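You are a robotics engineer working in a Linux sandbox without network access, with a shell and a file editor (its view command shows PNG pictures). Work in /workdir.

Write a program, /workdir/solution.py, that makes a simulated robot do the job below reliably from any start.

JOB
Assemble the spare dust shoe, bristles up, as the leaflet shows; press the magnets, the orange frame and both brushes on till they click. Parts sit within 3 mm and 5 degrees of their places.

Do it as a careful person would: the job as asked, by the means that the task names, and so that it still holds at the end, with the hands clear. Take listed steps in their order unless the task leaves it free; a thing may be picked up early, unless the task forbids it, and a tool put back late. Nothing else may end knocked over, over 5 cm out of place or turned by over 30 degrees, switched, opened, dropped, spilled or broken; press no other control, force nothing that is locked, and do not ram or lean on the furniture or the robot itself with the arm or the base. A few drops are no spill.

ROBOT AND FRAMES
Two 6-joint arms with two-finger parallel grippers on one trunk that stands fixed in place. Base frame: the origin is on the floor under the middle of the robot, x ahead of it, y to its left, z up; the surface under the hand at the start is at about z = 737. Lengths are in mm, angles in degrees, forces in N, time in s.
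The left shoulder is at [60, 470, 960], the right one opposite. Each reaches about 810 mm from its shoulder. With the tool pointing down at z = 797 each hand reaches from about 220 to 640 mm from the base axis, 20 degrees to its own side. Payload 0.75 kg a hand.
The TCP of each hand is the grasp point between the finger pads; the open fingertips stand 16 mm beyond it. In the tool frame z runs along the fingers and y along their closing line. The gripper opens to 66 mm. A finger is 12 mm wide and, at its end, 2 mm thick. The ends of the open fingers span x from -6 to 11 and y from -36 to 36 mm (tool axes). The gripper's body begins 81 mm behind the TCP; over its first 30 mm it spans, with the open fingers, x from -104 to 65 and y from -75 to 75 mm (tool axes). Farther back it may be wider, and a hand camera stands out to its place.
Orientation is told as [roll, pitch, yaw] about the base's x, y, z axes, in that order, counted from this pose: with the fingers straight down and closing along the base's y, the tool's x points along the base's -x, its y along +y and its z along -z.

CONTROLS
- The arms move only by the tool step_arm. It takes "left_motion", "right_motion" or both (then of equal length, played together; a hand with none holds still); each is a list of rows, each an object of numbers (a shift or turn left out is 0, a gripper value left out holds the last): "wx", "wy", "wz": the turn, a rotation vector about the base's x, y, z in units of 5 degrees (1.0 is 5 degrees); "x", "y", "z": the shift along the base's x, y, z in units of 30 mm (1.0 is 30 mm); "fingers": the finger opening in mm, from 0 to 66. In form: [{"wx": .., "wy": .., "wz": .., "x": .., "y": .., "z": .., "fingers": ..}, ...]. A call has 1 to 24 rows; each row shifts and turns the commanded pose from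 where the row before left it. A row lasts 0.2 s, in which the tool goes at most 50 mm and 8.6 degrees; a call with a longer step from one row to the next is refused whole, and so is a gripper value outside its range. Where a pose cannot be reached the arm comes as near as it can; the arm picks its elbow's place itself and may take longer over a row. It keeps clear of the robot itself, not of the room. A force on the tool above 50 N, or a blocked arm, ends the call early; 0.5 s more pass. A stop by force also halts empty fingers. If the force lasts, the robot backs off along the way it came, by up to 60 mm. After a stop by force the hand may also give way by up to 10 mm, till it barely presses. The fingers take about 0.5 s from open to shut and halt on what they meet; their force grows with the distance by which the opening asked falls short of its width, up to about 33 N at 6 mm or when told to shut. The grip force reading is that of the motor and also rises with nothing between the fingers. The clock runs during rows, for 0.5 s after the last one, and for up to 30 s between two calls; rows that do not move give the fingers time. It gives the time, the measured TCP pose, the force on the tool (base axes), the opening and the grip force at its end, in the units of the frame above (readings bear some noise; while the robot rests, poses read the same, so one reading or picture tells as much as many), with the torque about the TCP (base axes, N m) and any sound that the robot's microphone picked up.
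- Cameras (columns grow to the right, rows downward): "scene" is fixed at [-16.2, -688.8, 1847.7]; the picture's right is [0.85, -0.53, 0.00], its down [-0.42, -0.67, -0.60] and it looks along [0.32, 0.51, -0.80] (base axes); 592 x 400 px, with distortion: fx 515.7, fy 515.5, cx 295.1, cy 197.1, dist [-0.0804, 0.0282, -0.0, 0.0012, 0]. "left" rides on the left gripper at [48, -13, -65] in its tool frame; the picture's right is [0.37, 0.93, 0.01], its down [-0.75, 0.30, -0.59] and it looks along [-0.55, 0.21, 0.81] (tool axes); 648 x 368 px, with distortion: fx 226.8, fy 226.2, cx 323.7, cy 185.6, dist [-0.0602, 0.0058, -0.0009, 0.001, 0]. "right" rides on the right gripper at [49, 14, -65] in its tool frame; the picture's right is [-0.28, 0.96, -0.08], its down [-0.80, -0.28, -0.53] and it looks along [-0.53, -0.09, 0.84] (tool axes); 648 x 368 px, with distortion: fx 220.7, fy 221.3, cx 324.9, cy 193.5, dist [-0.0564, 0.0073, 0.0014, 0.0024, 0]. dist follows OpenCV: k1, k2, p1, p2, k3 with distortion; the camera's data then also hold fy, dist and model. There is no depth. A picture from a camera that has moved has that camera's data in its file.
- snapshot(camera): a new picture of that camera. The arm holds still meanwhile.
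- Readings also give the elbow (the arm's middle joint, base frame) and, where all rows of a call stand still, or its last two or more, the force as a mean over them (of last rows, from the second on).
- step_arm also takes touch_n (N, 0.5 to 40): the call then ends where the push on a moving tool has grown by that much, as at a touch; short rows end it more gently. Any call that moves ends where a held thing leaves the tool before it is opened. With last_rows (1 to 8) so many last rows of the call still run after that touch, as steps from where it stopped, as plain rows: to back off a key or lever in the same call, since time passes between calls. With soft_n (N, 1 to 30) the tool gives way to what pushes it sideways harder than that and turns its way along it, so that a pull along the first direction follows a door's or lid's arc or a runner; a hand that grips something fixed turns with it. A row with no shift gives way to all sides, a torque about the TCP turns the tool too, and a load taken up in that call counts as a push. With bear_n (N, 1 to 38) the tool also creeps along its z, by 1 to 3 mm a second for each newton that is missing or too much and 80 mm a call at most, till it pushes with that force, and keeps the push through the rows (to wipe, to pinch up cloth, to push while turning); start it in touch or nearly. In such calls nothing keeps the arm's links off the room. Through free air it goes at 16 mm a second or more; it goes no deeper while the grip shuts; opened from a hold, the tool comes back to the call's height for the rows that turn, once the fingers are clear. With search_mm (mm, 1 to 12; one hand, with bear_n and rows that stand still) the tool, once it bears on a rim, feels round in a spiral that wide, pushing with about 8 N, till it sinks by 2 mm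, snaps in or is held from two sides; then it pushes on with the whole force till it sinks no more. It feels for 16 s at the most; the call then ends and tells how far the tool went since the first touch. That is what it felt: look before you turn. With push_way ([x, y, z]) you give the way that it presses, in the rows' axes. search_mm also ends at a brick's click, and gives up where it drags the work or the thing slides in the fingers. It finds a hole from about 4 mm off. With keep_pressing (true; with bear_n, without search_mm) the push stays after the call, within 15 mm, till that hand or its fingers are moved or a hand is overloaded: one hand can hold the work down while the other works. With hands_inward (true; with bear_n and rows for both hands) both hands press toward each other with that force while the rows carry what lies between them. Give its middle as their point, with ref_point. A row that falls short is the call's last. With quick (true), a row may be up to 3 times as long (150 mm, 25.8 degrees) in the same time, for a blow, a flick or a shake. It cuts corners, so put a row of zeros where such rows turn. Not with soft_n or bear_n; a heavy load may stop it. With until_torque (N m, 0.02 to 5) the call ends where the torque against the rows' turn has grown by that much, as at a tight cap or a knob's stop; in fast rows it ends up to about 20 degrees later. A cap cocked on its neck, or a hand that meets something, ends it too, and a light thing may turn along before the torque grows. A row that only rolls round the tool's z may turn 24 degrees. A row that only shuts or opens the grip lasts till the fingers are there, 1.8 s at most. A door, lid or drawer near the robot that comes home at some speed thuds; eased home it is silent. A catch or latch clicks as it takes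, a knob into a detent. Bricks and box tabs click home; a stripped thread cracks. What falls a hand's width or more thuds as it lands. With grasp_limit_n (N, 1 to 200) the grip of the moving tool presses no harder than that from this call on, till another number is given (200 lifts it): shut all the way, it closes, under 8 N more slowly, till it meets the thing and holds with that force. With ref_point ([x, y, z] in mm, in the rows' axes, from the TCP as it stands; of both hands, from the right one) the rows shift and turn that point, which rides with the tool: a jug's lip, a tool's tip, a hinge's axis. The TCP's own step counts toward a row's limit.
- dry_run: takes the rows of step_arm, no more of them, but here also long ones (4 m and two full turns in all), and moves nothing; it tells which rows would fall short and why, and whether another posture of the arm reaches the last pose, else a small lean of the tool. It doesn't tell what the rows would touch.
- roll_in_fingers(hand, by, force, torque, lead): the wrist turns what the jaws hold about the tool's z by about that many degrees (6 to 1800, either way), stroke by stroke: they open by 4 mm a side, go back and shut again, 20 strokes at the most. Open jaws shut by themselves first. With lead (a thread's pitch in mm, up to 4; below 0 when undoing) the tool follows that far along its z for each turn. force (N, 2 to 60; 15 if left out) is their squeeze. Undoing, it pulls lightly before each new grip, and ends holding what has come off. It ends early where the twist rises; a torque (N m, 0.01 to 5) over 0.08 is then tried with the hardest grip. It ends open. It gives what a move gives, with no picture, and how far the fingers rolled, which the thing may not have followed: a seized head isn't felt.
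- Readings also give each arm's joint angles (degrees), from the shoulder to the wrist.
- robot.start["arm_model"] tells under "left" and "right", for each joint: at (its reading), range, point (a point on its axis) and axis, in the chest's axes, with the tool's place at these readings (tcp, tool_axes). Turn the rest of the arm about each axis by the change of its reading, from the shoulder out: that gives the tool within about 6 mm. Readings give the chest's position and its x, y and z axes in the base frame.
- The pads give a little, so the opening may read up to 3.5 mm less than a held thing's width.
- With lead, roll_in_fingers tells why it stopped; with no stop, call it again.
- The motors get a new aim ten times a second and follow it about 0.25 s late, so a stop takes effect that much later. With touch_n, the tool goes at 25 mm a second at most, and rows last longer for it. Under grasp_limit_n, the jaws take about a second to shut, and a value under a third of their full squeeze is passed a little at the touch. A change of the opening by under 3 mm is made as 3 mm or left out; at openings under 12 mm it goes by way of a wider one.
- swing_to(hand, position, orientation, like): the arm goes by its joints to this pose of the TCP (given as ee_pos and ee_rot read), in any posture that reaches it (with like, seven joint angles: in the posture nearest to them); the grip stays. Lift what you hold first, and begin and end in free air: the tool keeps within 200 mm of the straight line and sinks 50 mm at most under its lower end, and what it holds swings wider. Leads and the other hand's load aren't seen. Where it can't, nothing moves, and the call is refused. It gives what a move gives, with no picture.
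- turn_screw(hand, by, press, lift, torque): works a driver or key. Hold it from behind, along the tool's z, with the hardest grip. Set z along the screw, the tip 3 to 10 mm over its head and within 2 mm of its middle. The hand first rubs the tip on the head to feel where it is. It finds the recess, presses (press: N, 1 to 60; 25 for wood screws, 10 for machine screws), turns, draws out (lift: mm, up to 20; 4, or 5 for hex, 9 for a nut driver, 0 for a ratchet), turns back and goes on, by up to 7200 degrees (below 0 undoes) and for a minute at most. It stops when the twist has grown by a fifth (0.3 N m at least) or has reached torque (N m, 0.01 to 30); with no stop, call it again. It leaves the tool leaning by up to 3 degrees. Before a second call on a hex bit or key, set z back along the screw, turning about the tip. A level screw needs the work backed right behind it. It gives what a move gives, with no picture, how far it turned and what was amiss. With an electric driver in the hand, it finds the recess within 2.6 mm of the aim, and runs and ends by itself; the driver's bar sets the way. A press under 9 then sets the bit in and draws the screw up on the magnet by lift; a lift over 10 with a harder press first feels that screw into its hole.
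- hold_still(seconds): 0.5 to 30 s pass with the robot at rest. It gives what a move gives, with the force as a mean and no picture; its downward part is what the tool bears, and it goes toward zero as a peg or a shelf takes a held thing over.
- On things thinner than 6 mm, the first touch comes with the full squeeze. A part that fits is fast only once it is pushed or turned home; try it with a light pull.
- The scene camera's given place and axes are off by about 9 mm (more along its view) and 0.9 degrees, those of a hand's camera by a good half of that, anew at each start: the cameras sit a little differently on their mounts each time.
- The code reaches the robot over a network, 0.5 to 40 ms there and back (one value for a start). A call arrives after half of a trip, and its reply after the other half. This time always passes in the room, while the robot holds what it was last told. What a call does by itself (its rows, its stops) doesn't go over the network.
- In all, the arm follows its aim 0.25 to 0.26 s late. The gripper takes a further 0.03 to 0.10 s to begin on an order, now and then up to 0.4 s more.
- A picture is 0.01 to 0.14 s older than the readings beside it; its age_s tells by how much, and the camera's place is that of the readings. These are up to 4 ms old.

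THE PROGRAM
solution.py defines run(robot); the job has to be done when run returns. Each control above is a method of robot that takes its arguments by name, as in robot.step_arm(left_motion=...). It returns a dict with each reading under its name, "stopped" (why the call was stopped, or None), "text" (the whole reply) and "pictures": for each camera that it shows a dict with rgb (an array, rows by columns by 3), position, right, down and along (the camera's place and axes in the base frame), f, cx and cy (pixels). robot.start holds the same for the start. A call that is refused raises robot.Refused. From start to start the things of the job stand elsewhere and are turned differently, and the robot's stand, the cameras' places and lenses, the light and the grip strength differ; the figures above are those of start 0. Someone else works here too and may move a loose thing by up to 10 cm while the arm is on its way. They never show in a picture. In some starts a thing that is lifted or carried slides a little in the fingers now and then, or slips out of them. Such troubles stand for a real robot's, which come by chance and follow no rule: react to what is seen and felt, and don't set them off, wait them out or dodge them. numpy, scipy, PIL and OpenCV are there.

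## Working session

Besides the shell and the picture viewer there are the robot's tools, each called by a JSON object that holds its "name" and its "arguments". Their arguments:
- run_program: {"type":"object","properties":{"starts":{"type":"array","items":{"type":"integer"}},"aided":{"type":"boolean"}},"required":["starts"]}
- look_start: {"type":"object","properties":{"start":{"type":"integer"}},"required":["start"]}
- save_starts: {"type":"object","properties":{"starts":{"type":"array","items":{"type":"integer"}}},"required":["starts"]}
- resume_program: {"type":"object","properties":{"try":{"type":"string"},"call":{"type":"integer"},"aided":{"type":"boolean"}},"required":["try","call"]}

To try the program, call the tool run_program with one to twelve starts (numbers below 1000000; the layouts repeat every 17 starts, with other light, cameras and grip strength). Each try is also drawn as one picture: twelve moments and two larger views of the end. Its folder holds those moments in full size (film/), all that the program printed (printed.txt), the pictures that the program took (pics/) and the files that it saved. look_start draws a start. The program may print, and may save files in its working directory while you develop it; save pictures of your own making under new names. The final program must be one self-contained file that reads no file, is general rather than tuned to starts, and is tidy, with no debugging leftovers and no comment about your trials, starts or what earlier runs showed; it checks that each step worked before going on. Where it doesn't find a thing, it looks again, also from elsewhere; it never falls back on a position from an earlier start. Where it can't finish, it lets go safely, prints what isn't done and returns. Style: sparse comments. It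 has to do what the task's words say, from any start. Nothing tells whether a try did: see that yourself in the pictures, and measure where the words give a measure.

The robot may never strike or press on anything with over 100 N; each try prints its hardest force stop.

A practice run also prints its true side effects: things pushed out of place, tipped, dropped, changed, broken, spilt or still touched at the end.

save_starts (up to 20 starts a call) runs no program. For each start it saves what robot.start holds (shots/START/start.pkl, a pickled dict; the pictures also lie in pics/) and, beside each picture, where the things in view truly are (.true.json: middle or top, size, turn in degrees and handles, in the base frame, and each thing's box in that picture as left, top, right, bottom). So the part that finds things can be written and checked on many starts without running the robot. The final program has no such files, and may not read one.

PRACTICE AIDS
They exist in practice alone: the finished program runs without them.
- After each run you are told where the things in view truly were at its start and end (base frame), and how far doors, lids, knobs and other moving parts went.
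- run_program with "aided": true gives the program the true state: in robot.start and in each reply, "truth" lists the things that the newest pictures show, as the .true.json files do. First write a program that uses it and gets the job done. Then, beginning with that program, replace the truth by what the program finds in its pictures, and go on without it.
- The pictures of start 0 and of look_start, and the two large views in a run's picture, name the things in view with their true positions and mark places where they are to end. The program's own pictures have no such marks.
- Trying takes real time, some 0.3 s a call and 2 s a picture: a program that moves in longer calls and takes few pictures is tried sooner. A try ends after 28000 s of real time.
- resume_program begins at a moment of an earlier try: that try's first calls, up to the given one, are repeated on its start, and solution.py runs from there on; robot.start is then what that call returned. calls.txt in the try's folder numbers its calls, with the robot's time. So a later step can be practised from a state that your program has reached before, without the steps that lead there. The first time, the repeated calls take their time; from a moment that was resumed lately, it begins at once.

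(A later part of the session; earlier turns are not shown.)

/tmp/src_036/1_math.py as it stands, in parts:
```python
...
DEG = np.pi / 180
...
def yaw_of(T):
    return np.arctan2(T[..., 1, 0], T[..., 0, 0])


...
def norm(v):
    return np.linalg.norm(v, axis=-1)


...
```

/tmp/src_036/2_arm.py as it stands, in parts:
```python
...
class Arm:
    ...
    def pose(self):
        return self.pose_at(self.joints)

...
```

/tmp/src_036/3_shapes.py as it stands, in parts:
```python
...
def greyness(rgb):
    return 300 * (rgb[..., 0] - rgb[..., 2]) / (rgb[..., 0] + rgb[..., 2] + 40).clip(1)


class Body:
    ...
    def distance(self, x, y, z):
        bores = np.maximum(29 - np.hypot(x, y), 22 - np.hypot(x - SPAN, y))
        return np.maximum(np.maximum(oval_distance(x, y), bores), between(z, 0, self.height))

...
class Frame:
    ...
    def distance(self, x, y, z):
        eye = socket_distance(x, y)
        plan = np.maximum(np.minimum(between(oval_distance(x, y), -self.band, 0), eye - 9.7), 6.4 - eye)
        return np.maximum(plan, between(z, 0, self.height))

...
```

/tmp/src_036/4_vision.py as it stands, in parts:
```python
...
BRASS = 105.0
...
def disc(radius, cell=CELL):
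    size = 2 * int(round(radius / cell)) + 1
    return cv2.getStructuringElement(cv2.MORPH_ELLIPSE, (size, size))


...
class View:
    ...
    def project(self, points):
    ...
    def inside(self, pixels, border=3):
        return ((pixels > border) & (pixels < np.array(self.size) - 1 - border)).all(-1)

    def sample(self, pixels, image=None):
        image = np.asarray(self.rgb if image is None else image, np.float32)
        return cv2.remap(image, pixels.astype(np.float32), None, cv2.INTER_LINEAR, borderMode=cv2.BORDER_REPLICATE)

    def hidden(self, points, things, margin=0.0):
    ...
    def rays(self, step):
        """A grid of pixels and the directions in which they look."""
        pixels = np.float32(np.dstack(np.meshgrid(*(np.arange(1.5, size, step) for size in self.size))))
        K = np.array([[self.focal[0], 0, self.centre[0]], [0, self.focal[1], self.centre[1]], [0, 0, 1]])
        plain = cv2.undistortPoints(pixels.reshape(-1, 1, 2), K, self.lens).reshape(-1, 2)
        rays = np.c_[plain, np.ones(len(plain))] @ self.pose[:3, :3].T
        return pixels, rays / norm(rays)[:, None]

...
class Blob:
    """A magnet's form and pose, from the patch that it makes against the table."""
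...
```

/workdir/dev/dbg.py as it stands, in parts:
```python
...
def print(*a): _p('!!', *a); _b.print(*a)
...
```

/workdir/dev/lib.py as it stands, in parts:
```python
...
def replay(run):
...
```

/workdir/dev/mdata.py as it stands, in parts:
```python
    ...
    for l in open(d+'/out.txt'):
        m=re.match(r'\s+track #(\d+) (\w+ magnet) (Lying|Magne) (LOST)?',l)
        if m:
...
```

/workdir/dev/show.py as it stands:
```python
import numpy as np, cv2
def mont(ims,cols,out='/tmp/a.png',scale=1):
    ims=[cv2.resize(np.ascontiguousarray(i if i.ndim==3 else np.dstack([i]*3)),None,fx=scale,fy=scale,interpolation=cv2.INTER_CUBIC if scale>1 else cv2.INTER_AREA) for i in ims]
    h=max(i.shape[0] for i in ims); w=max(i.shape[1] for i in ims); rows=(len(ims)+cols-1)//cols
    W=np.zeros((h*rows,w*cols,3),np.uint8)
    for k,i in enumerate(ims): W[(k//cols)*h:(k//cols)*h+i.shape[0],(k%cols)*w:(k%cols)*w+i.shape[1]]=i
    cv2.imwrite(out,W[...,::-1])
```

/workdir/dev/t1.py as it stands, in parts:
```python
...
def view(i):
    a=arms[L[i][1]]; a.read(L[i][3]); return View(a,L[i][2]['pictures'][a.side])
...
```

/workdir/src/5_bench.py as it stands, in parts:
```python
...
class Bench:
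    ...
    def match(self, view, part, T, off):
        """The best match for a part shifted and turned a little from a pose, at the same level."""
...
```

```bash
cd /workdir && cat dev/blob.py dev/lib.py dev/dbg.py dev/brief.sh dev/state.sh /tmp/drops.py; ls dev
```

```text
# blob.py run/idx:name ...
from lib import *
ims=[]; R={}
for a in sys.argv[1:]:
    run,a=a.split('/'); i,n=a.split(':')
    if run not in R: R={run:replay(run)}
    v=R[run][int(i)]; p=[p for k,p in v.parts.items() if k.startswith(n)][0]; others=[q for q in v.parts.values() if q is not p]
    b=Blob(v,p,others,6); sight=p.place-v.eye; axes,steps=np.linalg.svd([sight])[2][1:],np.arange(-20,20,.5)
    rays=sight+np.stack(np.meshgrid(steps,steps),-1)@axes; rgb=v.sample(v.project(v.eye+rays))
    warm=greyness(cv2.GaussianBlur(rgb,(0,0),.9)); m=np.zeros(rgb.shape,np.uint8)
    for patch,free in b.patches(v,p,rays,others): m[...,2]=free*120; m[patch]=255
    w=warm-np.percentile(warm,40); print(a,round(b.share,2),type(b.shape).__name__,np.percentile(w[m[...,0]>0],[10,30,50,80,95]) if m[...,0].any() else '')
    ims.append(cv2.resize(np.hstack([rgb.clip(0,255).astype(np.uint8),np.dstack([(w*2).clip(0,255).astype(np.uint8)]*3),m]),None,fx=3,fy=3,interpolation=0))
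mont(ims,2)
import glob,sys,pickle,json
for _f in sorted(glob.glob('/workdir/src/[0-9]_*.py')): exec(compile(open(_f).read(),_f,'exec'))
from show import mont
np.set_printoptions(precision=2,suppress=True,linewidth=200)
class FakeRobot:
    def __init__(s,start): s.start=start
def overlay(view,parts,others=(),sc=2,crop=None,gamma=.75):
    im=cv2.resize((255*(view.rgb/255)**gamma).astype(np.uint8),None,fx=sc,fy=sc,interpolation=cv2.INTER_CUBIC)
    for p in parts:
        e=view.edges_of(p,[o for o in others if o.name!=p.name])
        if not len(e[0]): continue
        px,n=view.across(p.pose,e); off=view.seek(px,n,p.shape.tone,1.5)
        for u,o in zip((px+.5)*sc-.5,off): cv2.circle(im,tuple(np.round(u*16).astype(int)),15,(0,255,0) if abs(o)<.8 else (255,0,255),-1,cv2.LINE_AA,4)
    if crop:
        u=((view.project(parts[0].place)+.5)*sc).clip(0,[648*sc,368*sc]).astype(int); im=np.pad(im,((crop,crop),(crop,crop),(0,0)))[u[1]:u[1]+2*crop,u[0]:u[0]+2*crop]
    return im
def load(path):
    start,log=pickle.load(open(path,'rb')); arms={h:Arm(FakeRobot(start),h) for h in('left','right')}; views=[]
    for l in log:
        a=arms[l['side']]; a.joints,a.opening=l['joints'],l['opening']; v=View(a,l['pic']); v.tag=l['tag']; views.append(v)
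    return start,arms,views
S12=[0,2,3,5,6,7,10,12,13,14,15,16]
TRUTH=pickle.load(open('/workdir/dev/all_truth.pkl','rb'))
def shape_of(name,cls): return Brush(45,1) if name=='wide brush' else Brush(47,-1) if name=='narrow brush' else globals()[cls]()
def replay(run):
    path=f'/workdir/runs/{run}/log.pkl'; start,log=pickle.load(open(path,'rb')); views=[]
    start=pickle.load(open('/workdir/shots/0/start.pkl','rb'))
    for i,l in enumerate(log):
        a=Arm(FakeRobot(start),l['side']); c=[m for m in log[i:] if m['side']==l['side'] and np.any(m['cal'][0])]; c=c[0] if c else l
        a.offsets,a.mount,a.table_tone,a.shoulder=c['cal']; a.joints,a.opening=l['joints'],l['opening']
        if l['load']: a.load=Part(l['load'][0],shape_of(*l['load'][:2]),l['scale'],l['load'][2])
        v=View(a,l['pic']); v.index=i; v.level,v.scale=c['level'],c['scale']
        v.parts={n:Part(n,shape_of(n,cl),c['scale'],T) for n,cl,T in (l['parts'] or c['parts']) if T is not None}
        if a.load: v.parts[a.load.name]=a.load.at(v.tool@a.load.pose)
        views.append(v)
    return views
def bench_of(run,v):
    l=_logs.setdefault(run,None) or pickle.load(open(f'/workdir/runs/{run}/log.pkl','rb'))[1]; _logs.clear(); _logs[run]=l; l=l[v.index]
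    b=Bench(v.level,v.scale); b.bare,b.fixed=l['maps']
    for p,(n,cl,T) in zip(b.parts,l['parts']): p.shape,p.pose=shape_of(n,cl),T
    b.shoe=[p for p in b.parts if p.name in l['shoe']]
    return b
_logs={}
def job_of(run,cp):
    import base64,zlib,io
    robot=FakeRobot(pickle.load(open(f'/workdir/runs/{run}/log.pkl','rb'))[0])
    class U(pickle.Unpickler):
        def persistent_load(s,k): return robot if k=='ROBOT' else None if k=='VIEW' else globals()[k[1:]]
    return U(io.BytesIO(zlib.decompress(base64.b64decode(open(glob.glob(f'/workdir/runs/{run}/cp_{cp}_*')[0]).read())))).load()[1]
def mapim(b,sc=2,pts=()):
    m=np.dstack([np.clip(b.skyline()-b.level,0,255)**.6*9,b.bare*90,0*b.bare]).astype(np.uint8)
    for p in pts: i,j=np.rint((p[:2]-GRID[0,0])/CELL).astype(int); m[i,j]=255
    return cv2.resize(np.ascontiguousarray(m[::-1,::-1]),None,fx=sc,fy=sc,interpolation=0)


# ---- development only: logging
import pickle as _pk, builtins as _b, zlib as _z, base64 as _b64, io as _io, traceback as _tb, time as _time
np.set_printoptions(precision=2, suppress=True, linewidth=200)
_LOG, _MOVES, _OUT, _TRUE = [], [], [], {}
_U = np.array([1, 1, 1, DEG, DEG, DEG])
def _p(*a): _OUT.append(' '.join(str(x) for x in a))
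def print(*a): _p('!!', *a); _b.print(*a)
def _wrap(cls, name):
    def deco(f):
        old = getattr(cls, name); setattr(cls, name, lambda self, *a, **k: f(old, self, *a, **k))
    return deco
@_wrap(Hands, 'look')
def _(old, self, arm):
    v = old(self, arm); v.index = len(_LOG)
    _LOG.append(dict(tag='', side=arm.side, joints=v.joints, opening=v.opening,
                     pic=dict(rgb=v.rgb.astype(np.uint8), f=v.focal[0], fy=v.focal[1], cx=v.centre[0], cy=v.centre[1], dist=v.lens),
                     cal=(arm.offsets, arm.mount, arm.table_tone, arm.shoulder), level=self.bench.level, scale=self.bench.scale,
                     parts=[(p.name, type(p.shape).__name__, p.pose) for p in self.bench.parts], shoe=[p.name for p in self.bench.shoe], maps=(self.bench.bare, self.bench.fixed),
                     load=arm.load and (arm.load.name, type(arm.load.shape).__name__, arm.load.pose), call=self.robot.n, truth=_TRUE.get(len(_LOG))))
    return v
@_wrap(Arm, 'read')
def _(old, self, reply):
    old(self, reply)
    for line in reply['text'].split('\n'):
        if not line.startswith(('stops so', 'time', 'left_', 'right_', 'chest', 'left joints', 'right joints')) and reply is not self.robot.start and line.strip():
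            _p('   TEXT t=%.0f' % reply['time'], line[:130])
@_wrap(Bench, 'match')
def _(old, self, *a):
    _M[:] = [old(self, *a)]; return _M[0]
_M = []
@_wrap(Bench, 'track')
def _(old, self, view, part, *a, **k):
    before = part.pose; r = old(self, view, part, *a, **k); m = _M[0]
    _p('   track #%d' % view.index, part.name, type(m.shape).__name__[:5] * ('magnet' in part.name), 'LOST' if not r else (gap(before, part.pose, part.middle) / _U)[[0, 1, 5]], 'share %.2f n %d' % (m.share, getattr(m, 'count', 0)), 'CUT' * (not m.whole))
    return r
@_wrap(Bench, 'surprise')
def _(old, self, view):
    r = old(self, view)
    if r: _p('   SURPRISE #%d' % view.index, r)
    return r
@_wrap(Arm, 'play')
def _(old, self, aims, *a, **k):
    try: return old(self, aims, *a, **k)
    finally: _MOVES.append(dict(side=self.side, aims=np.array(aims), aim=self.aim.copy(), q=self.joints.copy(), tau=self.jacobian(ORIGIN).T @ np.r_[self.force, self.torque] / 1000,
                       lead=self.lead.copy(), heading=self.heading.copy(), view=len(_LOG), k=k, call=self.robot.n, opening=self.opening, T=self.pose, force=self.force))
@_wrap(Arm, 'settle')
def _(old, self, goal, point=TIP, *a, **k):
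    n = len(_MOVES); self._pt = point; self._goal = goal; r = old(self, goal, point, *a, **k); _p('   settle x%d' % (len(_MOVES) - n), gap(goal, self.pose, point) / _U); return r
@_wrap(Arm, 'approach')
def _(old, self, goal, depth=0.0, *a, **k):
    old(self, goal, depth, *a, **k)
    if depth == PECK: _p('   peck', gap(raised(self._goal, -3), self.pose, self._pt) / _U, 'F %.0f' % self.force[2])
@_wrap(Arm, 'bear')
def _(old, self, f, *a, **k):
    old(self, f, *a, **k)
    if f: _p('   bear', f, gap(self._goal, self.pose, self._pt) / _U, 'F %.0f' % self.force[2], 'open', self.opening)
@_wrap(Handling, 'pick')
def _(old, self, arm, part, grips, index):
    _p('PICK', part.name, arm.side, 'at', part.place[:2].round(), 'grip', apply(grips.poses[index], TIP).round(), 'lean %.0f' % (grips.lean[index] / DEG), 'call', self.robot.n)
    try: old(self, arm, part, grips, index)
    finally: _p('   width %.1f closed %.1f lifted %.1f' % (grips.width[index], arm.load_width, arm.opening))
@_wrap(Handling, 'put')
def _(old, self, arm, place):
    _p('PUT', arm.load.name, arm.load.at(place).place[:2].round(), '%.0f' % (yaw_of(place) / DEG)); _PHASE[:] = ['put', 0]; return old(self, arm, place)
@_wrap(Handling, 'measure_load')
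def _(old, self, view, *a):
    T = view.arm.load.pose; _FLOW[:] = []; r = old(self, view, *a)
    if view.arm.load.shape.colour != 'metal': _p('   held #%d' % view.index, 'UNSEEN' if T is view.arm.load.pose else gap(T, view.arm.load.pose, apply(inv(T), TIP)) / _U, *_FLOW)
    return r
_FLOW, _drift = [], drift
def drift(*a):
    r = _drift(*a); _FLOW.append('NOFLOW' if r is None else 'flow'); return r
@_wrap(Hands, 'confirm')
def _(old, self, part, T, *a):
    r = old(self, part, T, *a)
    _p('CONFIRM #%d' % (len(_LOG) - 1), part.name, part.at(T).place[:2].round(), r, type(part.shape).__name__, *([part.place.round(1), 'dz %.1f tilt %.1f' % (part.pose[2, 3] - self.bench.level, tilt_of(part.pose) / DEG)] if r else [])); return r
@_wrap(Hands, 'blind_spot')
def _(old, self, *a):
    r = old(self, *a); _p('SEARCH', r.round()); return r
@_wrap(Job, 'insert')
def _(old, self, arm, part, *a):
    _p('INSERT', part.name, 'call', self.robot.n); _PHASE[:] = ['insert', 0]; return old(self, arm, part, *a)
@_wrap(Job, 'rides_on_pegs')
def _(old, self, arm, part):
    n = len(_LOG); r = old(self, arm, part)
    if len(_LOG) > n: _p('   RIDE %s %.1f/%s' % (r, tilt_of(arm.pose @ arm.load.pose) / DEG, ''.join(str(t['tilt']) for t in _LOG[-1]['truth'] or [] if t['name'] == part.name)))
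    return r
@_wrap(Arm, 'circle')
def _(old, self, *a):
    old(self, *a); _p('   circle', gap(raised(self._goal, -3), self.pose, self._pt) / _U)
@_wrap(Job, 'press')
def _(old, self, part, spots):
    _p('PRESS', part.name, np.round(spots[0][0]), 'call', self.robot.n); r = old(self, part, spots); _p('   HEIGHT', np.round(r, 1)); return r
@_wrap(Job, 'persist')
def _(old, self, part):
    _checkpoint(self, part.name); return old(self, part)
@_wrap(Hands, 'take_stock')
def _(old, self, *a):
    _checkpoint(self, 'recover'); return old(self, *a)
# test drops: (part name start, phase, index of the move in that phase, share of its rows)
_DROPS, _PHASE = [], ['', 0]
@_wrap(Arm, 'play')
def _(old, self, aims, fingers=None, rest=1):
    if self.load and _PHASE[0]:
        for d in _DROPS[:1]:
            if self.load.name.startswith(d[0]) and _PHASE == list(d[1:3]):
                _DROPS.pop(0); self.robot.drop = True; _p('!! TEST DROP', d)
                return old(self, aims[:max(1, int(len(aims) * d[3]))], rest=0)
        _PHASE[1] += 1
    if not self.load: _PHASE[0] = ''
    return old(self, aims, fingers, rest=rest)
class _Counted:
    def __init__(s, r, n=0): s._r, s.n, s.start, s.Refused = r, n, r.start, r.Refused
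    def __getattr__(s, k):
        f = getattr(s._r, k)
        def g(**kw):
            s.n += 1
            if s.__dict__.get('drop') and k == 'step_arm' and len(next(iter(kw.values()))) < 24:
                s.drop = False; rows = next(iter(kw.values())); side = next(iter(kw))[:-7]; rows[max(0, len(rows) - 2)]['fingers'] = min(66, s.last[side + '_opening'] + 8)
                r = dict(f(**kw)); r['stopped'] = 'test'; r['text'] += '\nthe held thing left the tool'; return r
            r = f(**kw)
            if k != 'snapshot': s.last = r
            if k == 'snapshot' and 'truth' in r: _TRUE[len(_LOG)] = r['truth']
            if k == 'snapshot' and 'heard' in r['text']: _p('!! HEARD IN SNAPSHOT', r['text'])
            return r
        return g
class _P(_pk.Pickler):
    def persistent_id(s, o):
        if isinstance(o, _Counted): return 'ROBOT'
        if isinstance(o, View): return 'VIEW'
        if isinstance(o, type) and globals().get(o.__name__) is o and o.__module__ == Arm.__module__: return 'C' + o.__name__
def _checkpoint(H, name):
    f = _io.BytesIO(); H._pics = {k: dict(v, rgb=np.zeros_like(v['rgb'])) for k, v in H.robot.start['pictures'].items()}; _P(f).dump((H.robot.n, H)); open('cp_%d_%s.z' % (H.robot.n, name.replace(' ', '')), 'wb').write(_b64.b64encode(_z.compress(f.getvalue())))
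    _p('CHECKPOINT', name, H.robot.n, 'level %.1f scale %.3f' % (H.bench.level, H.bench.scale) if name == 'first magnet' else '')
def _restore(robot, data):
    class U(_pk.Unpickler):
        def persistent_load(s, k): return robot if k == 'ROBOT' else None if k == 'VIEW' else globals()[k[1:]]
    robot.n, H = U(_io.BytesIO(_z.decompress(_b64.b64decode(data)))).load()
    if hasattr(H, '_pics'): robot.start = dict(robot.start, pictures=H._pics)
    if not hasattr(H.bench, 'foreign'):
        H.bench.foreign = opened(H.bench.fixed > 0, 12) > 0
        for a in H.arms: a.adrift = True
    return H
_run, _STATE = run, None
def _resumed(robot):
    job = _restore(robot, _STATE); bench = job.bench
    todo = [p for p in [*bench.magnets, *bench.inserts, bench.frame, *bench.brushes] if p not in bench.shoe]
    try:
        if _RECOVER: job.take_stock()
        for part in todo[:_COUNT]: job.persist(part)
    except Failed as t: print('Stopped', t)
    job.finish()
def run(robot):
    robot = _Counted(robot); t = _time.process_time()
    try: (_resumed if _STATE else _run)(robot)
    except Exception: print('CRASH', _tb.format_exc()[-900:])
    finally:
        _p('cpu', round(_time.process_time() - t), 'MB', __import__('resource').getrusage(0).ru_maxrss // 1000)
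        _pk.dump((dict(robot.start), _LOG), open('log.pkl', 'wb')); _pk.dump(_MOVES, open('moves.pkl', 'wb')); open('out.txt', 'w').write('\n'.join(_OUT) + '\n')
#!/bin/bash
for d in /workdir/runs/$1*; do echo "== $d"; python3 - $d/out.txt <<'P'
import sys,re
o=[]
for l in open(sys.argv[1]):
    w=l.split()
    if l.startswith('CHECK'): o.append('\n['+' '.join(w[1:])+']')
    elif l.startswith('PICK'): o.append(re.sub(r'PICK (\w+).*(left|right) at (\[.*?\]).*lean (\d+).*',lambda m:'%s:%s%s/%s'%(m[1],m[2][0].upper(),re.sub(r'\. *',',',m[3]).replace(',]',']').replace(' ',''),m[4]),l.strip()))
    elif l.startswith('PUT'): o.append('put')
    elif l.startswith('CONFIRM') and 'False' in l: o.append('no('+w[1]+w[2]+')')
    elif l.startswith('SEARCH'): o.append('search')
    elif l.startswith('INSERT'): o.append('ins')
    elif l.startswith('PRESS'): o.append('press')
    elif not w: pass
    elif w[0]=='peck': o[-1]+='.'
    elif w[0]=='circle': o[-1]+='o'
    elif w[0]=='RIDE': o.append('RIDE'*(w[1]=='True')+'t'+w[2])
    elif w[0]=='bear': o[-1]=re.sub(r'@\d+$','',o[-1])+'@'+w[1]
    elif w[0]=='HEIGHT': o.append('h'+w[1])
    elif w[0]=='TEXT': o.append('<'+' '.join(w[2:14]).replace('heard: ','')+'>')
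    elif 'LOST' in l or 'UNSEEN' in l or 'NOFLOW' in l: o.append('('+w[0][0]+w[1]+')')
    elif w[0]=='SURPRISE': o.append(w[1])
    elif l.startswith(('!!','cpu')): o.append(l.strip())
print(' '.join(o))
P
done
#!/bin/bash
# state.sh checkpoint-file [parts] : builds solution.py that goes on from the checkpoint
(echo -n "_STATE = '"; cat "$1"; echo "'"; echo "_COUNT = ${2:-9}"; echo "_RECOVER = 'recover' in '$1'") > /tmp/state.py
/workdir/dev/build.sh dev/dbg.py /tmp/state.py

_run2 = run
def run(robot):
    r = np.random.default_rng(int(abs(robot.start['left_ee_pos'][0] * 10 + robot.start['pictures']['left']['f'] * 100)))
    names = ['first', 'second', 'collar', 'grille', 'frame', 'wide', 'narrow']
    _DROPS.append((['', 'first', 'body'][r.choice(3, p=[.3, .5, .2])], 'put', 0, float(r.uniform(0.3, 1.0))))
    _DROPS.append((names[r.integers(1, 6)], 'insert', int(r.random() < 0.4), float(r.uniform(0.5, 1.0))))
    _p('DROPS', _DROPS)
    _run2(robot)
all_truth.pkl
base0.py
bias.py
blob.py
blobs.py
brief.sh
build.sh
cal1.py
cal_0.pkl
cal_10.pkl
cal_12.pkl
cal_13.pkl
cal_14.pkl
cal_15.pkl
cal_16.pkl
cal_2.pkl
cal_3.pkl
cal_5.pkl
cal_6.pkl
cal_7.pkl
dbg.py
delta.py
ed.py
endon.py
fitbody.py
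fitfing.py
fitframe.py
fitkin.py
geo0.py
held.py
held2.py
held3.py
held4.py
ident.py
kin0.py
lib.py
like.py
mdata.pkl
mdata.py
mont.py
pecks.py
photo.py
plotresp.py
pm.py
resid.py
rev.py
routes.py
seat.py
see.py
show.py
state.sh
t1.py
t2.py
t3.py
t4.py
t5.py
t6.py
t7.py
t8.py
tiltpick.py
tr.py
where.py
x.py
x_1.py
x_1r.py
x_2r.py
x_3r.py
x_survey.py
y.py
yawerr.py
```

```bash
cd /workdir/dev && cat blobs.py; ls ../runs | tr '\n' ' '; nproc; free -g; df -h /workdir | tail -1; sed -n 1,324p ../src/3_shapes.py
```

```text
from lib import *
D=pickle.load(open('mdata.pkl','rb')); R=[]; cur=None
for run,i,name,form,place,yaw,lost,kind in D:
    if run!=cur: vs=replay(run); cur=run
    v=vs[i]; p=Part(name,LyingMagnet() if form=='Lying' else Magnet(),v.scale,flat(*place[:2],v.level,yaw or 0))
    b=Blob(v,p,[o for n,o in v.parts.items() if n!=name],6)
    if lost and b.share==0: continue
    u=v.project(place); r=16*v.focal[0]/norm(place-v.eye)*1.1
    M=np.array([[r/80,0,u[0]-r],[0,r/80,u[1]-r]]); W=lambda a:cv2.warpAffine(a,M,(160,160),flags=cv2.INTER_CUBIC|cv2.WARP_INVERSE_MAP)
    im=W((255*(v.rgb/255)**.75).astype(np.uint8)); g=np.dstack([W(np.clip((greyness(v.rgb)-v.arm.table_tone)*1.8+50,0,255).astype(np.uint8))]*3)
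    for q in (v.project(apply(b.pose,b.shape.outline(apply(inv(b.pose),v.eye))[0]*v.scale))-u+r)*80/r: cv2.circle(g,tuple(np.int32(q*16)),14,(255,0,0),-1,cv2.LINE_AA,4)
    im=np.ascontiguousarray(np.hstack([g,im])[::-1,::-1]); cv2.putText(im,f'{run[:4]}{run[9:]} {i} {form} {type(b.shape).__name__[:5]} {b.share:.2f}',(4,14),0,.45,(255,255,0),1); R.append((b.share-(form!=type(b.shape).__name__[:5]),im))
R.sort(key=lambda r:r[0]); mont([r[1] for r in R[:24]+R[60::12]],6)
002_start4 003_start4 004_start1 005_start1 006_start0 006_start10 006_start12 006_start13 006_start14 006_start15 006_start16 006_start2 006_start3 006_start5 006_start6 006_start7 007_start12 008_start12 009_start12 010_start12 011_start12 012_start12 013_start12 014_start12 015_start12 016_start12 017_start12 018_start12 019_start12 020_start10 020_start12 020_start2 021_start0 021_start1 021_start11 021_start3 021_start4 021_start5 021_start6 022_start12 022_start4 022_start6 022_start7 023_start12 024_start12 025_start13 025_start14 025_start15 025_start16 025_start7 025_start8 025_start9 026_start0 026_start1 026_start10 026_start11 026_start16 026_start2 026_start3 026_start5 027_start12 027_start16 027_start19 027_start2 027_start23 027_start29 027_start32 027_start33 027_start4 027_start6 028_start16 028_start34 028_start35 028_start37 028_start39 028_start4 028_start41 028_start42 028_start43 028_start44 028_start45 028_start47 029_start47 030_start47 031_start39 032_start16 032_start39 032_start4 032_start44 032_start47 032_start48 032_start49 032_start50 033_start16 033_start51 033_start52 033_start53 033_start54 033_start55 033_start56 033_start57 034_start54 035_start52 035_start54 035_start56 035_start57 035_start58 035_start59 035_start60 035_start61 036_start54 036_start61 036_start62 036_start63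 036_start64 036_start65 036_start66 036_start67 037_start68 037_start69 037_start70 037_start71 037_start72 037_start73 037_start74 037_start75 038_start72 039_start76 039_start77 039_start78 039_start79 039_start80 039_start81 039_start82 039_start84 2
               total        used        free      shared  buff/cache   available
Mem:               3           0           3           0           0           3
Swap:              0           0           0
/dev/vda        252G   16G   66G  19% /
# ---------------------------------------------------------------- shapes
# Drawing sizes; the kit's scale is measured. Body, frame and brushes share one frame of
# reference: its origin lies under the spindle bore and x points to the hose bore.

WIDE_END, NARROW_END, SPAN, PEG = 52.0, 43.0, 88.0, 7.0
FLANK = np.arccos((WIDE_END - NARROW_END) / SPAN)
SOCKETS = np.array([[46.0, 28.0], [46.0, -28.0]])


def circle(x, y, radius, count, outward=1):
    angle = (np.arange(count) + 0.5) * 2 * np.pi / count
    normals = np.c_[np.cos(angle), np.sin(angle)]
    return normals * radius + [x, y], normals * outward


def oval(inset, outward=1, density=1):
    along = np.linspace(0, 1, 24 * density)[1:-1]
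    wide, narrow = np.linspace(FLANK, 2 * np.pi - FLANK, 42 * density), np.linspace(-FLANK, FLANK, 34 * density)
    angle = np.r_[wide, 0 * along - FLANK, narrow, 0 * along + FLANK]
    share = np.r_[0 * wide, along, 0 * narrow + 1, along[::-1]]
    normals = np.c_[np.cos(angle), np.sin(angle)]
    radius = WIDE_END + (NARROW_END - WIDE_END) * share - inset
    return normals * radius[:, None] + np.c_[SPAN * share, 0 * share], normals * outward


def oval_distance(x, y):
    y = np.abs(y)
    along = x * np.sin(FLANK) - y * np.cos(FLANK)
    return np.where(along < 0, np.hypot(x, y) - WIDE_END,
                    np.where(along > SPAN * np.sin(FLANK), np.hypot(x - SPAN, y) - NARROW_END,
                             y * np.sin(FLANK) + x * np.cos(FLANK) - WIDE_END))


def socket_distance(x, y):
    return np.hypot(x - SOCKETS[0, 0], np.abs(y) - SOCKETS[0, 1])


def between(value, low, high):
    return np.maximum(low - value, value - high)


def joined(*pieces):
    return tuple(np.concatenate(column) for column in zip(*pieces))


def chosen(piece, keep):
    return tuple(column[keep] for column in piece)


def rim(curve, z):
    """A level edge: its points, tangents and outward directions."""
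    points, normals = curve
    zero = np.zeros(len(points))
    return np.c_[points, zero + z], np.c_[-normals[:, 1], normals[:, 0], zero], np.c_[normals, zero]


def facing(curve, eye):
    """How squarely the wall under each point faces the eye, from -1 to 1."""
    sight = eye - np.c_[curve[0], np.zeros(len(curve[0]))]
    return (sight[:, :2] * curve[1]).sum(1) / norm(sight)


def silhouette(curve, eye, low, high):
    return rim(curve, np.where(facing(curve, eye) > 0, low, high))


def upright_edge(point, outward, heights):
    ones = np.ones((len(heights), 1))
    return np.c_[ones * point, heights], ones * UP, ones * np.r_[outward, 0]


def wall_grips(x, radius, angles, z, width):
    """Grips across a round wall: x, y, the fingertips' height, the closing direction and the width."""
    return [(x + radius * np.cos(a), radius * np.sin(a), z, a, width) for a in np.array(angles) * DEG]


def flank_grips(places, inset, z, width):
    return [(x, side * (WIDE_END - inset - x * np.cos(FLANK)) / np.sin(FLANK), z, side * FLANK, width)
            for x in places for side in (1, -1)]


def whiteness(rgb):
    return rgb[..., :2].min(-1)


def orangeness(rgb):
    return 0.7 * (rgb[..., 0] - rgb[..., 2])


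def darkness(rgb):
    return -rgb.max(-1)


def greyness(rgb):
    return 300 * (rgb[..., 0] - rgb[..., 2]) / (rgb[..., 0] + rgb[..., 2] + 40).clip(1)


class Body:
    height = 16.0
    middle = np.array([39.5, 0.0, 16.0])
    tone, colour, shows_at, symmetry = staticmethod(whiteness), 'white', [16], 1
    curve = joined(oval(0), circle(0, 0, 29, 40, -1), circle(SPAN, 0, 22, 32, -1),
                   *(circle(x, y, 6.4, 12, -1) for x, y in SOCKETS))
    grips = ([(48.5, 0, 5.5, 0, 40)] + wall_grips(0, 40.5, range(75, 300, 15), 5.5, 23)
             + wall_grips(SPAN, 31.5, range(-90, 105, 15), 5.5, 23))

    def distance(self, x, y, z):
        bores = np.maximum(29 - np.hypot(x, y), 22 - np.hypot(x - SPAN, y))
        return np.maximum(np.maximum(oval_distance(x, y), bores), between(z, 0, self.height))

    def outline(self, eye):
        return rim(self.curve, self.height)


class Frame:
    height, band = 10.0, 20.0
    middle = np.array([39.5, 0.0, 4.0])
    tone, colour, shows_at, symmetry = staticmethod(orangeness), 'orange', [5], 1
    grips = (flank_grips([46.5], 14.6, 1.5, 29) + wall_grips(SPAN, 33, range(-90, 105, 30), 1.5, 20)
             + wall_grips(0, 42, range(90, 285, 30), 1.5, 20))
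    fitting_grips, entry, clicks, give = grips[:2], 9.0, True, 0.0
    presses = [[(x, 0, 10, np.pi / 2, 72)] for x in (44, 38, 50)]

    def __init__(self):
        inner = oval(self.band, -1)
        eyes = joined(*(circle(x, y, 9.7, 16) for x, y in SOCKETS))
        self.curve = joined(oval(0), chosen(inner, socket_distance(*inner[0].T) > 12),
                            chosen(eyes, oval_distance(*eyes[0].T) < -self.band - 2),
                            *(circle(x, y, 6.4, 10, -1) for x, y in SOCKETS))

    def distance(self, x, y, z):
        eye = socket_distance(x, y)
        plan = np.maximum(np.minimum(between(oval_distance(x, y), -self.band, 0), eye - 9.7), 6.4 - eye)
        return np.maximum(plan, between(z, 0, self.height))

    def outline(self, eye):
        side = facing(self.curve, eye)
        broad = side * self.height / norm(eye - self.middle) > 0.02
        return joined(rim(chosen(self.curve, (side < 0.03) | broad), self.height), rim(chosen(self.curve, broad), 0))


class Brush:
    height, band, strip = 45.0, 10.0, 8.0
    tone, colour, shows_at, symmetry = staticmethod(darkness), 'dark', [3, 34], 1
    entry, clicks, give = PEG, True, 21.0

    def __init__(self, end, opens):
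        self.end, self.opens = end, opens
        self.middle = np.array([end - 45.0 * opens, 0.0, 4.0])
        self.holes = np.array([[end - 15.0 * opens, y, 0.0] for y in (43, -43)])
        walls = joined(oval(0, 1, 2), oval(self.band, -1, 2))
        outer = (WIDE_END - end * np.cos(FLANK)) / np.sin(FLANK)
        across = outer - self.band * np.array([0.25, 0.5, 0.75])
        ends = np.c_[np.full(6, end), np.r_[across, -across]], np.tile([opens, 0.0], (6, 1))
        self.curve = joined(chosen(walls, (end - walls[0][:, 0]) * opens > 1.5), ends)
        self.corners = [(np.array([end, side * y]), np.array([0.0, side * out]))
                        for side in (1, -1) for y, out in ((outer, 1), (outer - self.band, -1))]
        x, radius, apex = (0, WIDE_END, 180) if opens > 0 else (SPAN, NARROW_END, 0)
        self.grips = (wall_grips(x, radius - self.band / 2, np.arange(-90, 91, 15) + apex, 1.5, self.band)
                      + flank_grips([end - 25 * opens], self.band / 2, 1.5, self.band))
        self.fitting_grips = self.grips[2:11]
        # The open fingers wedge between the two walls, near the brush's centre of mass.
        self.presses = [[(x, 0, self.height, np.pi / 2, opening)] for x, opening in
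                        (((-7, 68), (-14, 62), (0, 70)) if opens > 0 else ((82, 54), (62, 58), (92, 50)))]

    def distance(self, x, y, z):
        thinner = np.where(z > self.strip, 1.0, 0.0)
        plan = np.maximum(between(oval_distance(x, y), -self.band, 0), (x - self.end) * self.opens) + thinner
        return np.maximum(plan, between(z, 0, self.height))

    def outline(self, eye):
        edges = [rim(chosen(self.curve, facing(self.curve, eye) > 0), 0)]
        if norm(eye - self.middle) < 122:
            edges.append(rim(chosen(self.curve, facing(self.curve, eye) > 0.2), self.strip))
        for corner, side in self.corners:
            sight = eye[:2] - corner
            if sight[0] * self.opens * (sight @ side) < 0:
                edges.append(upright_edge(corner, side + [self.opens, 0], np.linspace(1.5, self.strip - 1, 4)))
        return joined(*edges)


class Collar:
    height, radius, bore = 22.0, 28.5, 25.0
    middle = np.array([0.0, 0.0, 11.0])
    tone, colour, shows_at, symmetry = staticmethod(darkness), 'dark', [3, 16], np.inf
    curve = joined(circle(0, 0, radius, 40), circle(0, 0, bore, 32, -1))
    grips = wall_grips(0, 0, range(0, 180, 15), 13.5, 57)
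    fitting_grips, entry, clicks, give = grips, 12.0, False, 0.0
    presses = [[(x, y, z, a + np.pi / 2, 0) for x, y, z, a, _ in wall_grips(0, 26.7, range(0, 360, 30), 22, 0)]]

    def distance(self, x, y, z):
        return np.maximum(between(np.hypot(x, y), self.bore, self.radius), between(z, 0, self.height))

    def outline(self, eye):
        glossy = (facing(self.curve, eye) > 0) & (norm(self.curve[0]) > self.bore + 1)
        return silhouette(chosen(self.curve, ~glossy), eye, 0, self.height)


class Grille:
    height, radius, deck, knob = 21.0, 21.5, 6.0, 6.0
    middle = np.array([0.0, 0.0, 6.0])
    tone, colour, shows_at, symmetry = staticmethod(greyness), 'metal', [7], np.inf
    curve = circle(0, 0, radius, 40)
    grips = wall_grips(0, 0, range(0, 180, 15), 10, 12)
    fitting_grips, entry, clicks, give = grips, 6.0, False, 0.0
    presses = [wall_grips(0, 0, range(0, 180, 30), deck, 36)]

    def distance(self, x, y, z):
        r = np.hypot(x, y)
        return np.minimum(np.maximum(r - self.radius, between(z, 0, self.deck)),
                          np.maximum(r - self.knob, between(z, 0, self.height)))

    def outline(self, eye):
        return rim(self.curve, self.deck)


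class Magnet:
    """Upright. Its side mirrors the table, so only the top shows."""
    height, radius, bevel = 15.0, 6.0, 1.0
    middle = np.array([0.0, 0.0, 15.0])
    colour, shows_at, symmetry = 'metal', [12], np.inf
    curve = circle(0, 0, radius - bevel / 2, 24)
    grips = wall_grips(0, 0, range(0, 180, 15), 7.5, 12)
    fitting_grips, entry, clicks, give = grips, 6.0, True, 0.0
    presses = [wall_grips(0, 0, range(0, 180, 30), height, 0)] * 3

    def distance(self, x, y, z):
        return np.maximum(np.hypot(x, y) - self.radius, between(z, 0, self.height))

    def outline(self, eye):
        return rim(self.curve, self.height)


class LyingMagnet:
    """Along x. Only the band that mirrors the room above shows against the table."""
    height, radius, half = 12.0, 6.0, 7.5
    middle = np.array([0.0, 0.0, 6.0])
    colour, shows_at, symmetry = 'metal', [12], 2
    grips = wall_grips(0, 0, (90, 78, 102, 66, 114), 1.5, 12) + wall_grips(0, 0, (0, -16, 16), 1.5, 15)

    def distance(self, x, y, z):
        return np.maximum(np.hypot(y, z - self.radius) - self.radius, np.abs(x) - self.half)

    def outline(self, eye):
        middle, end = np.arctan2(eye[1], eye[2] - self.radius) / 2, self.half - 0.6
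        run = np.linspace(-0.8, 0.8, 7)
        x = np.r_[run, run, np.ones(5), -np.ones(5)] * end
        angle = middle + np.r_[np.ones(7), -np.ones(7), run[1:-1], run[1:-1]] * 47 * DEG
        around = np.c_[0 * x, np.cos(angle), -np.sin(angle)]
        along, sides = np.tile([1.0, 0, 0], (24, 1)), (np.arange(24) < 14)[:, None]
        return (np.c_[x, self.radius * np.sin(angle), self.radius * (1 + np.cos(angle))],
                np.where(sides, along, around),
                np.where(sides, around * np.sign(angle - middle)[:, None], along * np.sign(x)[:, None]))


class Fingers:
    """The two fingers in the tool frame."""
    middle = TIP
    tone = staticmethod(lambda rgb: -60 * np.log(rgb.max(-1).clip(0) + 40))

    def __init__(self, opening):
        self.half = opening / 2

    def section(self, back):
        """The x and y spans of one finger at a distance behind its tip."""
        return (-1.34 - 0.357 * back, 8.39 + 0.203 * back,
                self.half + 0.098 * back, self.half + 2.09 + 0.4305 * back)

    def distance(self, x, y, z):
        back = TIP[2] - z
        x0, x1, y0, y1 = self.section(back)
        knuckle = np.clip(back - 48, 0, 14) * 0.8
        return np.maximum(np.maximum(between(x, x0, x1 + knuckle), between(np.abs(y), y0, y1)), between(back, 0, 80))

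    def outline(self, eye):
        edges = []
        for side in (1, -1):
            for i, j, length, outward in ((1, 3, 36, 1), (0, 2, 55, -1)):
                back = np.linspace(1.5, length, 16)
                spans = self.section(back)
                points = np.c_[spans[i], side * spans[j], TIP[2] - back]
                edges.append((points, np.gradient(points, axis=0), np.tile([outward, side * outward, 0], (16, 1))))
            tip = np.c_[np.linspace(1, 6, 4), np.full(4, side * self.half), np.full(4, TIP[2])]
            edges.append((tip, np.tile([1.0, 0, 0], (4, 1)), np.tile([0, -side, 0.2], (4, 1))))
        return joined(*edges)


class Part:
    """A shape with a size, a pose (None while unknown or held), a last known pose and a seat on the body."""

    def __init__(self, name, shape, scale=1.0, T=None, seat=ORIGIN):
        self.name, self.shape, self.scale, self.pose, self.last = name, shape, scale, T, T
        self.seat = shift(*np.multiply(seat, scale))

    @property
    def middle(self):
        return self.shape.middle * self.scale

    @property
    def place(self):
        return apply(self.pose, self.middle)

    @property
    def is_magnet(self):
        return isinstance(self.shape, (Magnet, LyingMagnet))

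    def at(self, T):
        return Part(self.name, self.shape, self.scale, T)

    def volume(self, step):
        """Points that fill the part, in its own frame."""
        points = np.mgrid[-54:135:step, -54:55:step, 0:47:step].reshape(3, -1)
        return points.T[self.shape.distance(*points) < step / 2] * self.scale

    def core(self):
        """Points well inside the part, in its own frame and in no order."""
        points = self.volume(2.5)
        return RANDOM.permutation(points[self.at(np.eye(4)).distance(points) < -1.2])[:600]

    def distance(self, points):
        local = (points - self.pose[:3, 3]) @ self.pose[:3, :3] / self.scale
        return self.shape.distance(local[..., 0], local[..., 1], local[..., 2]) * self.scale
```

```bash
cd /workdir/dev && cat > /tmp/bt.py <<'E'
from lib import *
import re,os
def mk(caps):
    def patches(self, view, part, rays, others):
        pixels = view.project(view.eye + rays)
        ground = view.eye + rays * np.clip((part.pose[2, 3] - view.eye[2]) / rays[..., 2:], 1, 2)
        free = view.inside(pixels) & (view.sample(pixels, view.open_pixels) > 0.9)
        free[free] = ~view.hidden(ground[free], [other for other in others if other.distance(part.place) < 70], 1.5)
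        if free.mean() < 0.2: return
        warm = greyness(cv2.GaussianBlur(view.sample(pixels), (0, 0), 0.9))
        warm -= np.percentile(warm[free], 40)
        thing = (warm > 17).astype(np.uint8)
        free &= cv2.dilate(cv2.erode(thing, disc(10, self.step)), disc(11.5, self.step)) == 0
        count, labels = cv2.connectedComponents(thing * free)
        for p0 in (labels == label for label in range(1, count)):
          for cap in caps:
            patch = p0 & (warm > min(0.5 * np.percentile(warm[p0], 80),cap))
            if 25 < patch.sum() * self.step ** 2 < 240 and np.percentile(warm[patch], 30) < BRASS:
                yield patch, free
    return patches
R=[]
for d in sorted(glob.glob('/workdir/runs/03[5679]_*')):
    run=os.path.basename(d); vs=replay(run)
    for l in open(d+'/out.txt'):
        m=re.match(r'\s+track #(\d+) (\w+ magnet)',l)
        if not m: continue
        v=vs[int(m[1])]; p=v.parts.get(m[2])
        if p is None: continue
        others=[q for q in v.parts.values() if q is not p]; row=[]
        for caps in ([52.5],[30],[36]):
            Blob.patches=mk(caps); b=Blob(v,p,others,6); row.append((b.share,type(b.shape) is type(p.shape),*b.pose[:2,3],yaw_of(b.pose)/DEG))
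        R.append((run,int(m[1]),m[2],type(p.shape).__name__,np.array(row)))
pickle.dump(R,open('/tmp/bt.pkl','wb'))
A=np.array([r[4] for r in R]); print(len(A)); print(np.percentile(A[:,:,0],[1,3,10,25,50],axis=0)); print((A[:,:,1]==0).sum(0),(A[:,:,0]<.66).sum(0))
for r in R:
    a=r[4]
    if np.ptp(a[:,0])>.04 or a[:,0].min()<.7 or a[:,1].min()==0: print(*r[:4],a[:,0],a[:,1],norm(a[1,2:4]-a[0,2:4]).round(1))
E
time python3 - < /tmp/bt.py
```

```text
394
[[0.   0.   0.  ]
 [0.58 0.79 0.78]
 [0.82 0.84 0.85]
 [0.88 0.88 0.89]
 [0.92 0.91 0.92]]
[3 3 3] [17  5  5]
035_start52 31 first magnet LyingMagnet [0. 0. 0.] [1. 1. 1.] 0.0
035_start52 45 first magnet LyingMagnet [0.92 0.87 0.9 ] [1. 1. 1.] 0.1
035_start52 47 first magnet Magnet [0.8  0.89 0.85] [1. 1. 1.] 0.1
035_start52 51 second magnet LyingMagnet [0.94 0.9  0.92] [1. 1. 1.] 0.0
035_start52 54 second magnet Magnet [0.87 0.92 0.88] [1. 1. 1.] 0.0
035_start54 49 second magnet Magnet [0.86 0.9  0.86] [1. 1. 1.] 0.1
035_start56 26 first magnet LyingMagnet [0.93 0.87 0.91] [1. 1. 1.] 0.1
035_start56 27 first magnet LyingMagnet [0.94 0.89 0.91] [1. 1. 1.] 0.1
035_start57 48 first magnet Magnet [0.74 0.74 0.74] [0. 0. 0.] 0.0
035_start58 29 first magnet LyingMagnet [0.92 0.85 0.89] [1. 1. 1.] 0.1
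035_start58 33 first magnet Magnet [0.85 0.9  0.88] [1. 1. 1.] 0.0
035_start58 38 second magnet LyingMagnet [0.64 0.67 0.66] [1. 1. 1.] 0.1
035_start58 43 second magnet Magnet [0.85 0.91 0.87] [1. 1. 1.] 0.0
035_start60 48 first magnet Magnet [0.92 0.86 0.9 ] [1. 1. 1.] 0.1
035_start60 52 second magnet LyingMagnet [0.93 0.88 0.93] [1. 1. 1.] 0.2
035_start60 57 second magnet Magnet [0.84 0.91 0.88] [1. 1. 1.] 0.1
035_start60 58 second magnet Magnet [0.89 0.93 0.92] [1. 1. 1.] 0.1
035_start61 22 first magnet LyingMagnet [0.67 0.93 0.9 ] [1. 1. 1.] 1.4
035_start61 23 first magnet LyingMagnet [0.74 0.93 0.92] [1. 1. 1.] 1.7
036_start61 23 first magnet LyingMagnet [0.63 0.94 0.89] [1. 1. 1.] 1.4
036_start61 32 first magnet LyingMagnet [0.91 0.83 0.87] [1. 1. 1.] 0.2
036_start61 33 first magnet LyingMagnet [0.94 0.88 0.92] [1. 1. 1.] 0.2
036_start61 36 first magnet LyingMagnet [0. 0. 0.] [1. 1. 1.] 0.0
036_start61 65 second magnet LyingMagnet [0.93 0.88 0.91] [1. 1. 1.] 0.1
036_start61 70 second magnet Magnet [0.82 0.88 0.82] [1. 1. 1.] 0.0
036_start61 71 second magnet Magnet [0.8  0.85 0.81] [1. 1. 1.] 0.0
036_start63 54 first magnet LyingMagnet [0.93 0.89 0.92] [1. 1. 1.] 0.2
036_start63 59 first magnet Magnet [0.78 0.85 0.78] [1. 1. 1.] 0.1
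036_start63 69 second magnet LyingMagnet [0.9  0.85 0.88] [1. 1. 1.] 0.0
036_start64 26 first magnet LyingMagnet [0.93 0.89 0.92] [1. 1. 1.] 0.1
036_start64 27 first magnet LyingMagnet [0.93 0.87 0.91] [1. 1. 1.] 0.1
036_start64 29 first magnet LyingMagnet [0.92 0.86 0.89] [1. 1. 1.] 0.3
036_start64 30 first magnet LyingMagnet [0.86 0.81 0.85] [1. 1. 1.] 0.3
036_start65 34 second magnet LyingMagnet [0.93 0.88 0.92] [1. 1. 1.] 0.1
036_start65 35 second magnet LyingMagnet [0.93 0.88 0.91] [1. 1. 1.] 0.1
036_start65 37 second magnet LyingMagnet [0.94 0.9  0.92] [1. 1. 1.] 0.1
036_start65 40 second magnet Magnet [0.94 0.87 0.9 ] [1. 1. 1.] 0.0
036_start65 41 second magnet Magnet [0.93 0.87 0.91] [1. 1. 1.] 0.1
036_start66 26 first magnet LyingMagnet [0.92 0.86 0.91] [1. 1. 1.] 0.1
036_start66 27 first magnet LyingMagnet [0.9  0.85 0.88] [1. 1. 1.] 0.3
036_start66 36 second magnet LyingMagnet [0.83 0.83 0.83] [0. 0. 0.] 0.0
036_start66 37 second magnet LyingMagnet [0.83 0.84 0.83] [0. 0. 0.] 0.0
036_start67 30 first magnet LyingMagnet [0.93 0.88 0.92] [1. 1. 1.] 0.0
036_start67 31 first magnet LyingMagnet [0.93 0.84 0.88] [1. 1. 1.] 0.1
036_start67 33 first magnet Magnet [0.82 0.89 0.87] [1. 1. 1.] 0.0
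036_start67 41 second magnet LyingMagnet [0.91 0.79 0.83] [1. 1. 1.] 0.5
036_start67 42 second magnet LyingMagnet [0.89 0.79 0.82] [1. 1. 1.] 0.4
036_start67 44 second magnet LyingMagnet [0.92 0.85 0.9 ] [1. 1. 1.] 0.1
036_start67 45 second magnet LyingMagnet [0.9  0.81 0.85] [1. 1. 1.] 0.1
036_start67 47 second magnet Magnet [0.84 0.9  0.87] [1. 1. 1.] 0.0
036_start67 48 second magnet Magnet [0.86 0.93 0.91] [1. 1. 1.] 0.1
037_start68 26 first magnet LyingMagnet [0.9  0.84 0.89] [1. 1. 1.] 0.0
037_start68 48 second magnet Magnet [0. 0. 0.] [1. 1. 1.] 0.0
037_start69 30 first magnet LyingMagnet [0.93 0.88 0.92] [1. 1. 1.] 0.1
037_start69 31 first magnet LyingMagnet [0.93 0.85 0.9 ] [1. 1. 1.] 0.3
037_start69 33 first magnet LyingMagnet [0.91 0.84 0.88] [1. 1. 1.] 0.1
037_start69 34 first magnet LyingMagnet [0.92 0.8  0.85] [1. 1. 1.] 0.0
037_start69 53 second magnet LyingMagnet [0.93 0.88 0.91] [1. 1. 1.] 0.1
037_start69 54 second magnet LyingMagnet [0.91 0.84 0.88] [1. 1. 1.] 0.1
037_start69 56 second magnet Magnet [0.81 0.93 0.88] [1. 1. 1.] 0.1
037_start69 57 second magnet Magnet [0.87 0.93 0.92] [1. 1. 1.] 0.1
037_start70 96 second magnet LyingMagnet [0.93 0.88 0.92] [1. 1. 1.] 0.0
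037_start70 97 second magnet LyingMagnet [0.9  0.81 0.84] [1. 1. 1.] 0.2
037_start70 111 second magnet Magnet [0.83 0.89 0.86] [1. 1. 1.] 0.1
037_start71 57 first magnet Magnet [0.87 0.91 0.9 ] [1. 1. 1.] 0.1
037_start71 58 first magnet Magnet [0.88 0.93 0.92] [1. 1. 1.] 0.0
037_start72 30 first magnet LyingMagnet [0.92 0.88 0.92] [1. 1. 1.] 0.1
037_start72 31 first magnet LyingMagnet [0.92 0.87 0.9 ] [1. 1. 1.] 0.1
037_start74 39 second magnet LyingMagnet [0.88 0.92 0.88] [1. 1. 1.] 0.1
037_start75 41 first magnet LyingMagnet [0.93 0.89 0.92] [1. 1. 1.] 0.1
039_start77 48 first magnet Magnet [0.83 0.9  0.86] [1. 1. 1.] 0.1
039_start77 55 second magnet LyingMagnet [0.94 0.89 0.92] [1. 1. 1.] 0.1
039_start77 56 second magnet LyingMagnet [0.92 0.87 0.89] [1. 1. 1.] 0.1
039_start77 61 second magnet Magnet [0.72 0.87 0.81] [1. 1. 1.] 0.1
039_start77 62 second magnet Magnet [0.85 0.94 0.93] [1. 1. 1.] 0.1
039_start78 33 first magnet LyingMagnet [0.89 0.93 0.92] [1. 1. 1.] 0.2
039_start78 34 first magnet LyingMagnet [0. 0. 0.] [1. 1. 1.] 0.0
039_start78 58 first magnet LyingMagnet [0.84 0.78 0.83] [1. 1. 1.] 0.3
039_start78 68 second magnet LyingMagnet [0.56 0.95 0.88] [1. 1. 1.] 1.6
039_start78 78 second magnet LyingMagnet [0.57 0.94 0.9 ] [1. 1. 1.] 1.7
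039_start78 88 second magnet LyingMagnet [0.58 0.92 0.88] [1. 1. 1.] 1.7
039_start78 98 second magnet LyingMagnet [0.61 0.94 0.93] [1. 1. 1.] 1.7
039_start78 106 second magnet LyingMagnet [0.58 0.95 0.89] [1. 1. 1.] 1.6
039_start78 114 second magnet LyingMagnet [0.56 0.94 0.83] [1. 1. 1.] 1.7
039_start78 124 second magnet LyingMagnet [0.58 0.94 0.93] [1. 1. 1.] 1.8
039_start78 134 second magnet LyingMagnet [0.57 0.92 0.9 ] [1. 1. 1.] 1.7
039_start78 143 second magnet LyingMagnet [0.58 0.95 0.83] [1. 1. 1.] 1.7
039_start78 151 second magnet LyingMagnet [0.53 0.95 0.88] [1. 1. 1.] 1.9
039_start79 63 second magnet Magnet [0.89 0.85 0.88] [1. 1. 1.] 0.1
039_start80 60 first magnet Magnet [0.75 0.8  0.75] [1. 1. 1.] 0.1
039_start81 84 first magnet LyingMagnet [0. 0. 0.] [1. 1. 1.] 0.0
039_start81 112 second magnet Magnet [0.81 0.86 0.81] [1. 1. 1.] 0.1
039_start82 44 first magnet LyingMagnet [0.93 0.87 0.9 ] [1. 1. 1.] 0.1
039_start84 57 first magnet LyingMagnet [0.92 0.84 0.88] [1. 1. 1.] 0.2
039_start84 58 first magnet LyingMagnet [0.9  0.8  0.85] [1. 1. 1.] 0.3
039_start84 61 first magnet LyingMagnet [0.93 0.88 0.91] [1. 1. 1.] 0.0
039_start84 64 first magnet Magnet [0.92 0.82 0.88] [1. 1. 1.] 0.1
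039_start84 67 first magnet Magnet [0.92 0.87 0.91] [1. 1. 1.] 0.2
039_start84 74 second magnet LyingMagnet [0.9  0.82 0.86] [1. 1. 1.] 0.2
039_start84 80 second magnet Magnet [0.91 0.86 0.9 ] [1. 1. 1.] 0.1
real	0m59.895s
user	0m55.691s
sys	0m3.618s
```

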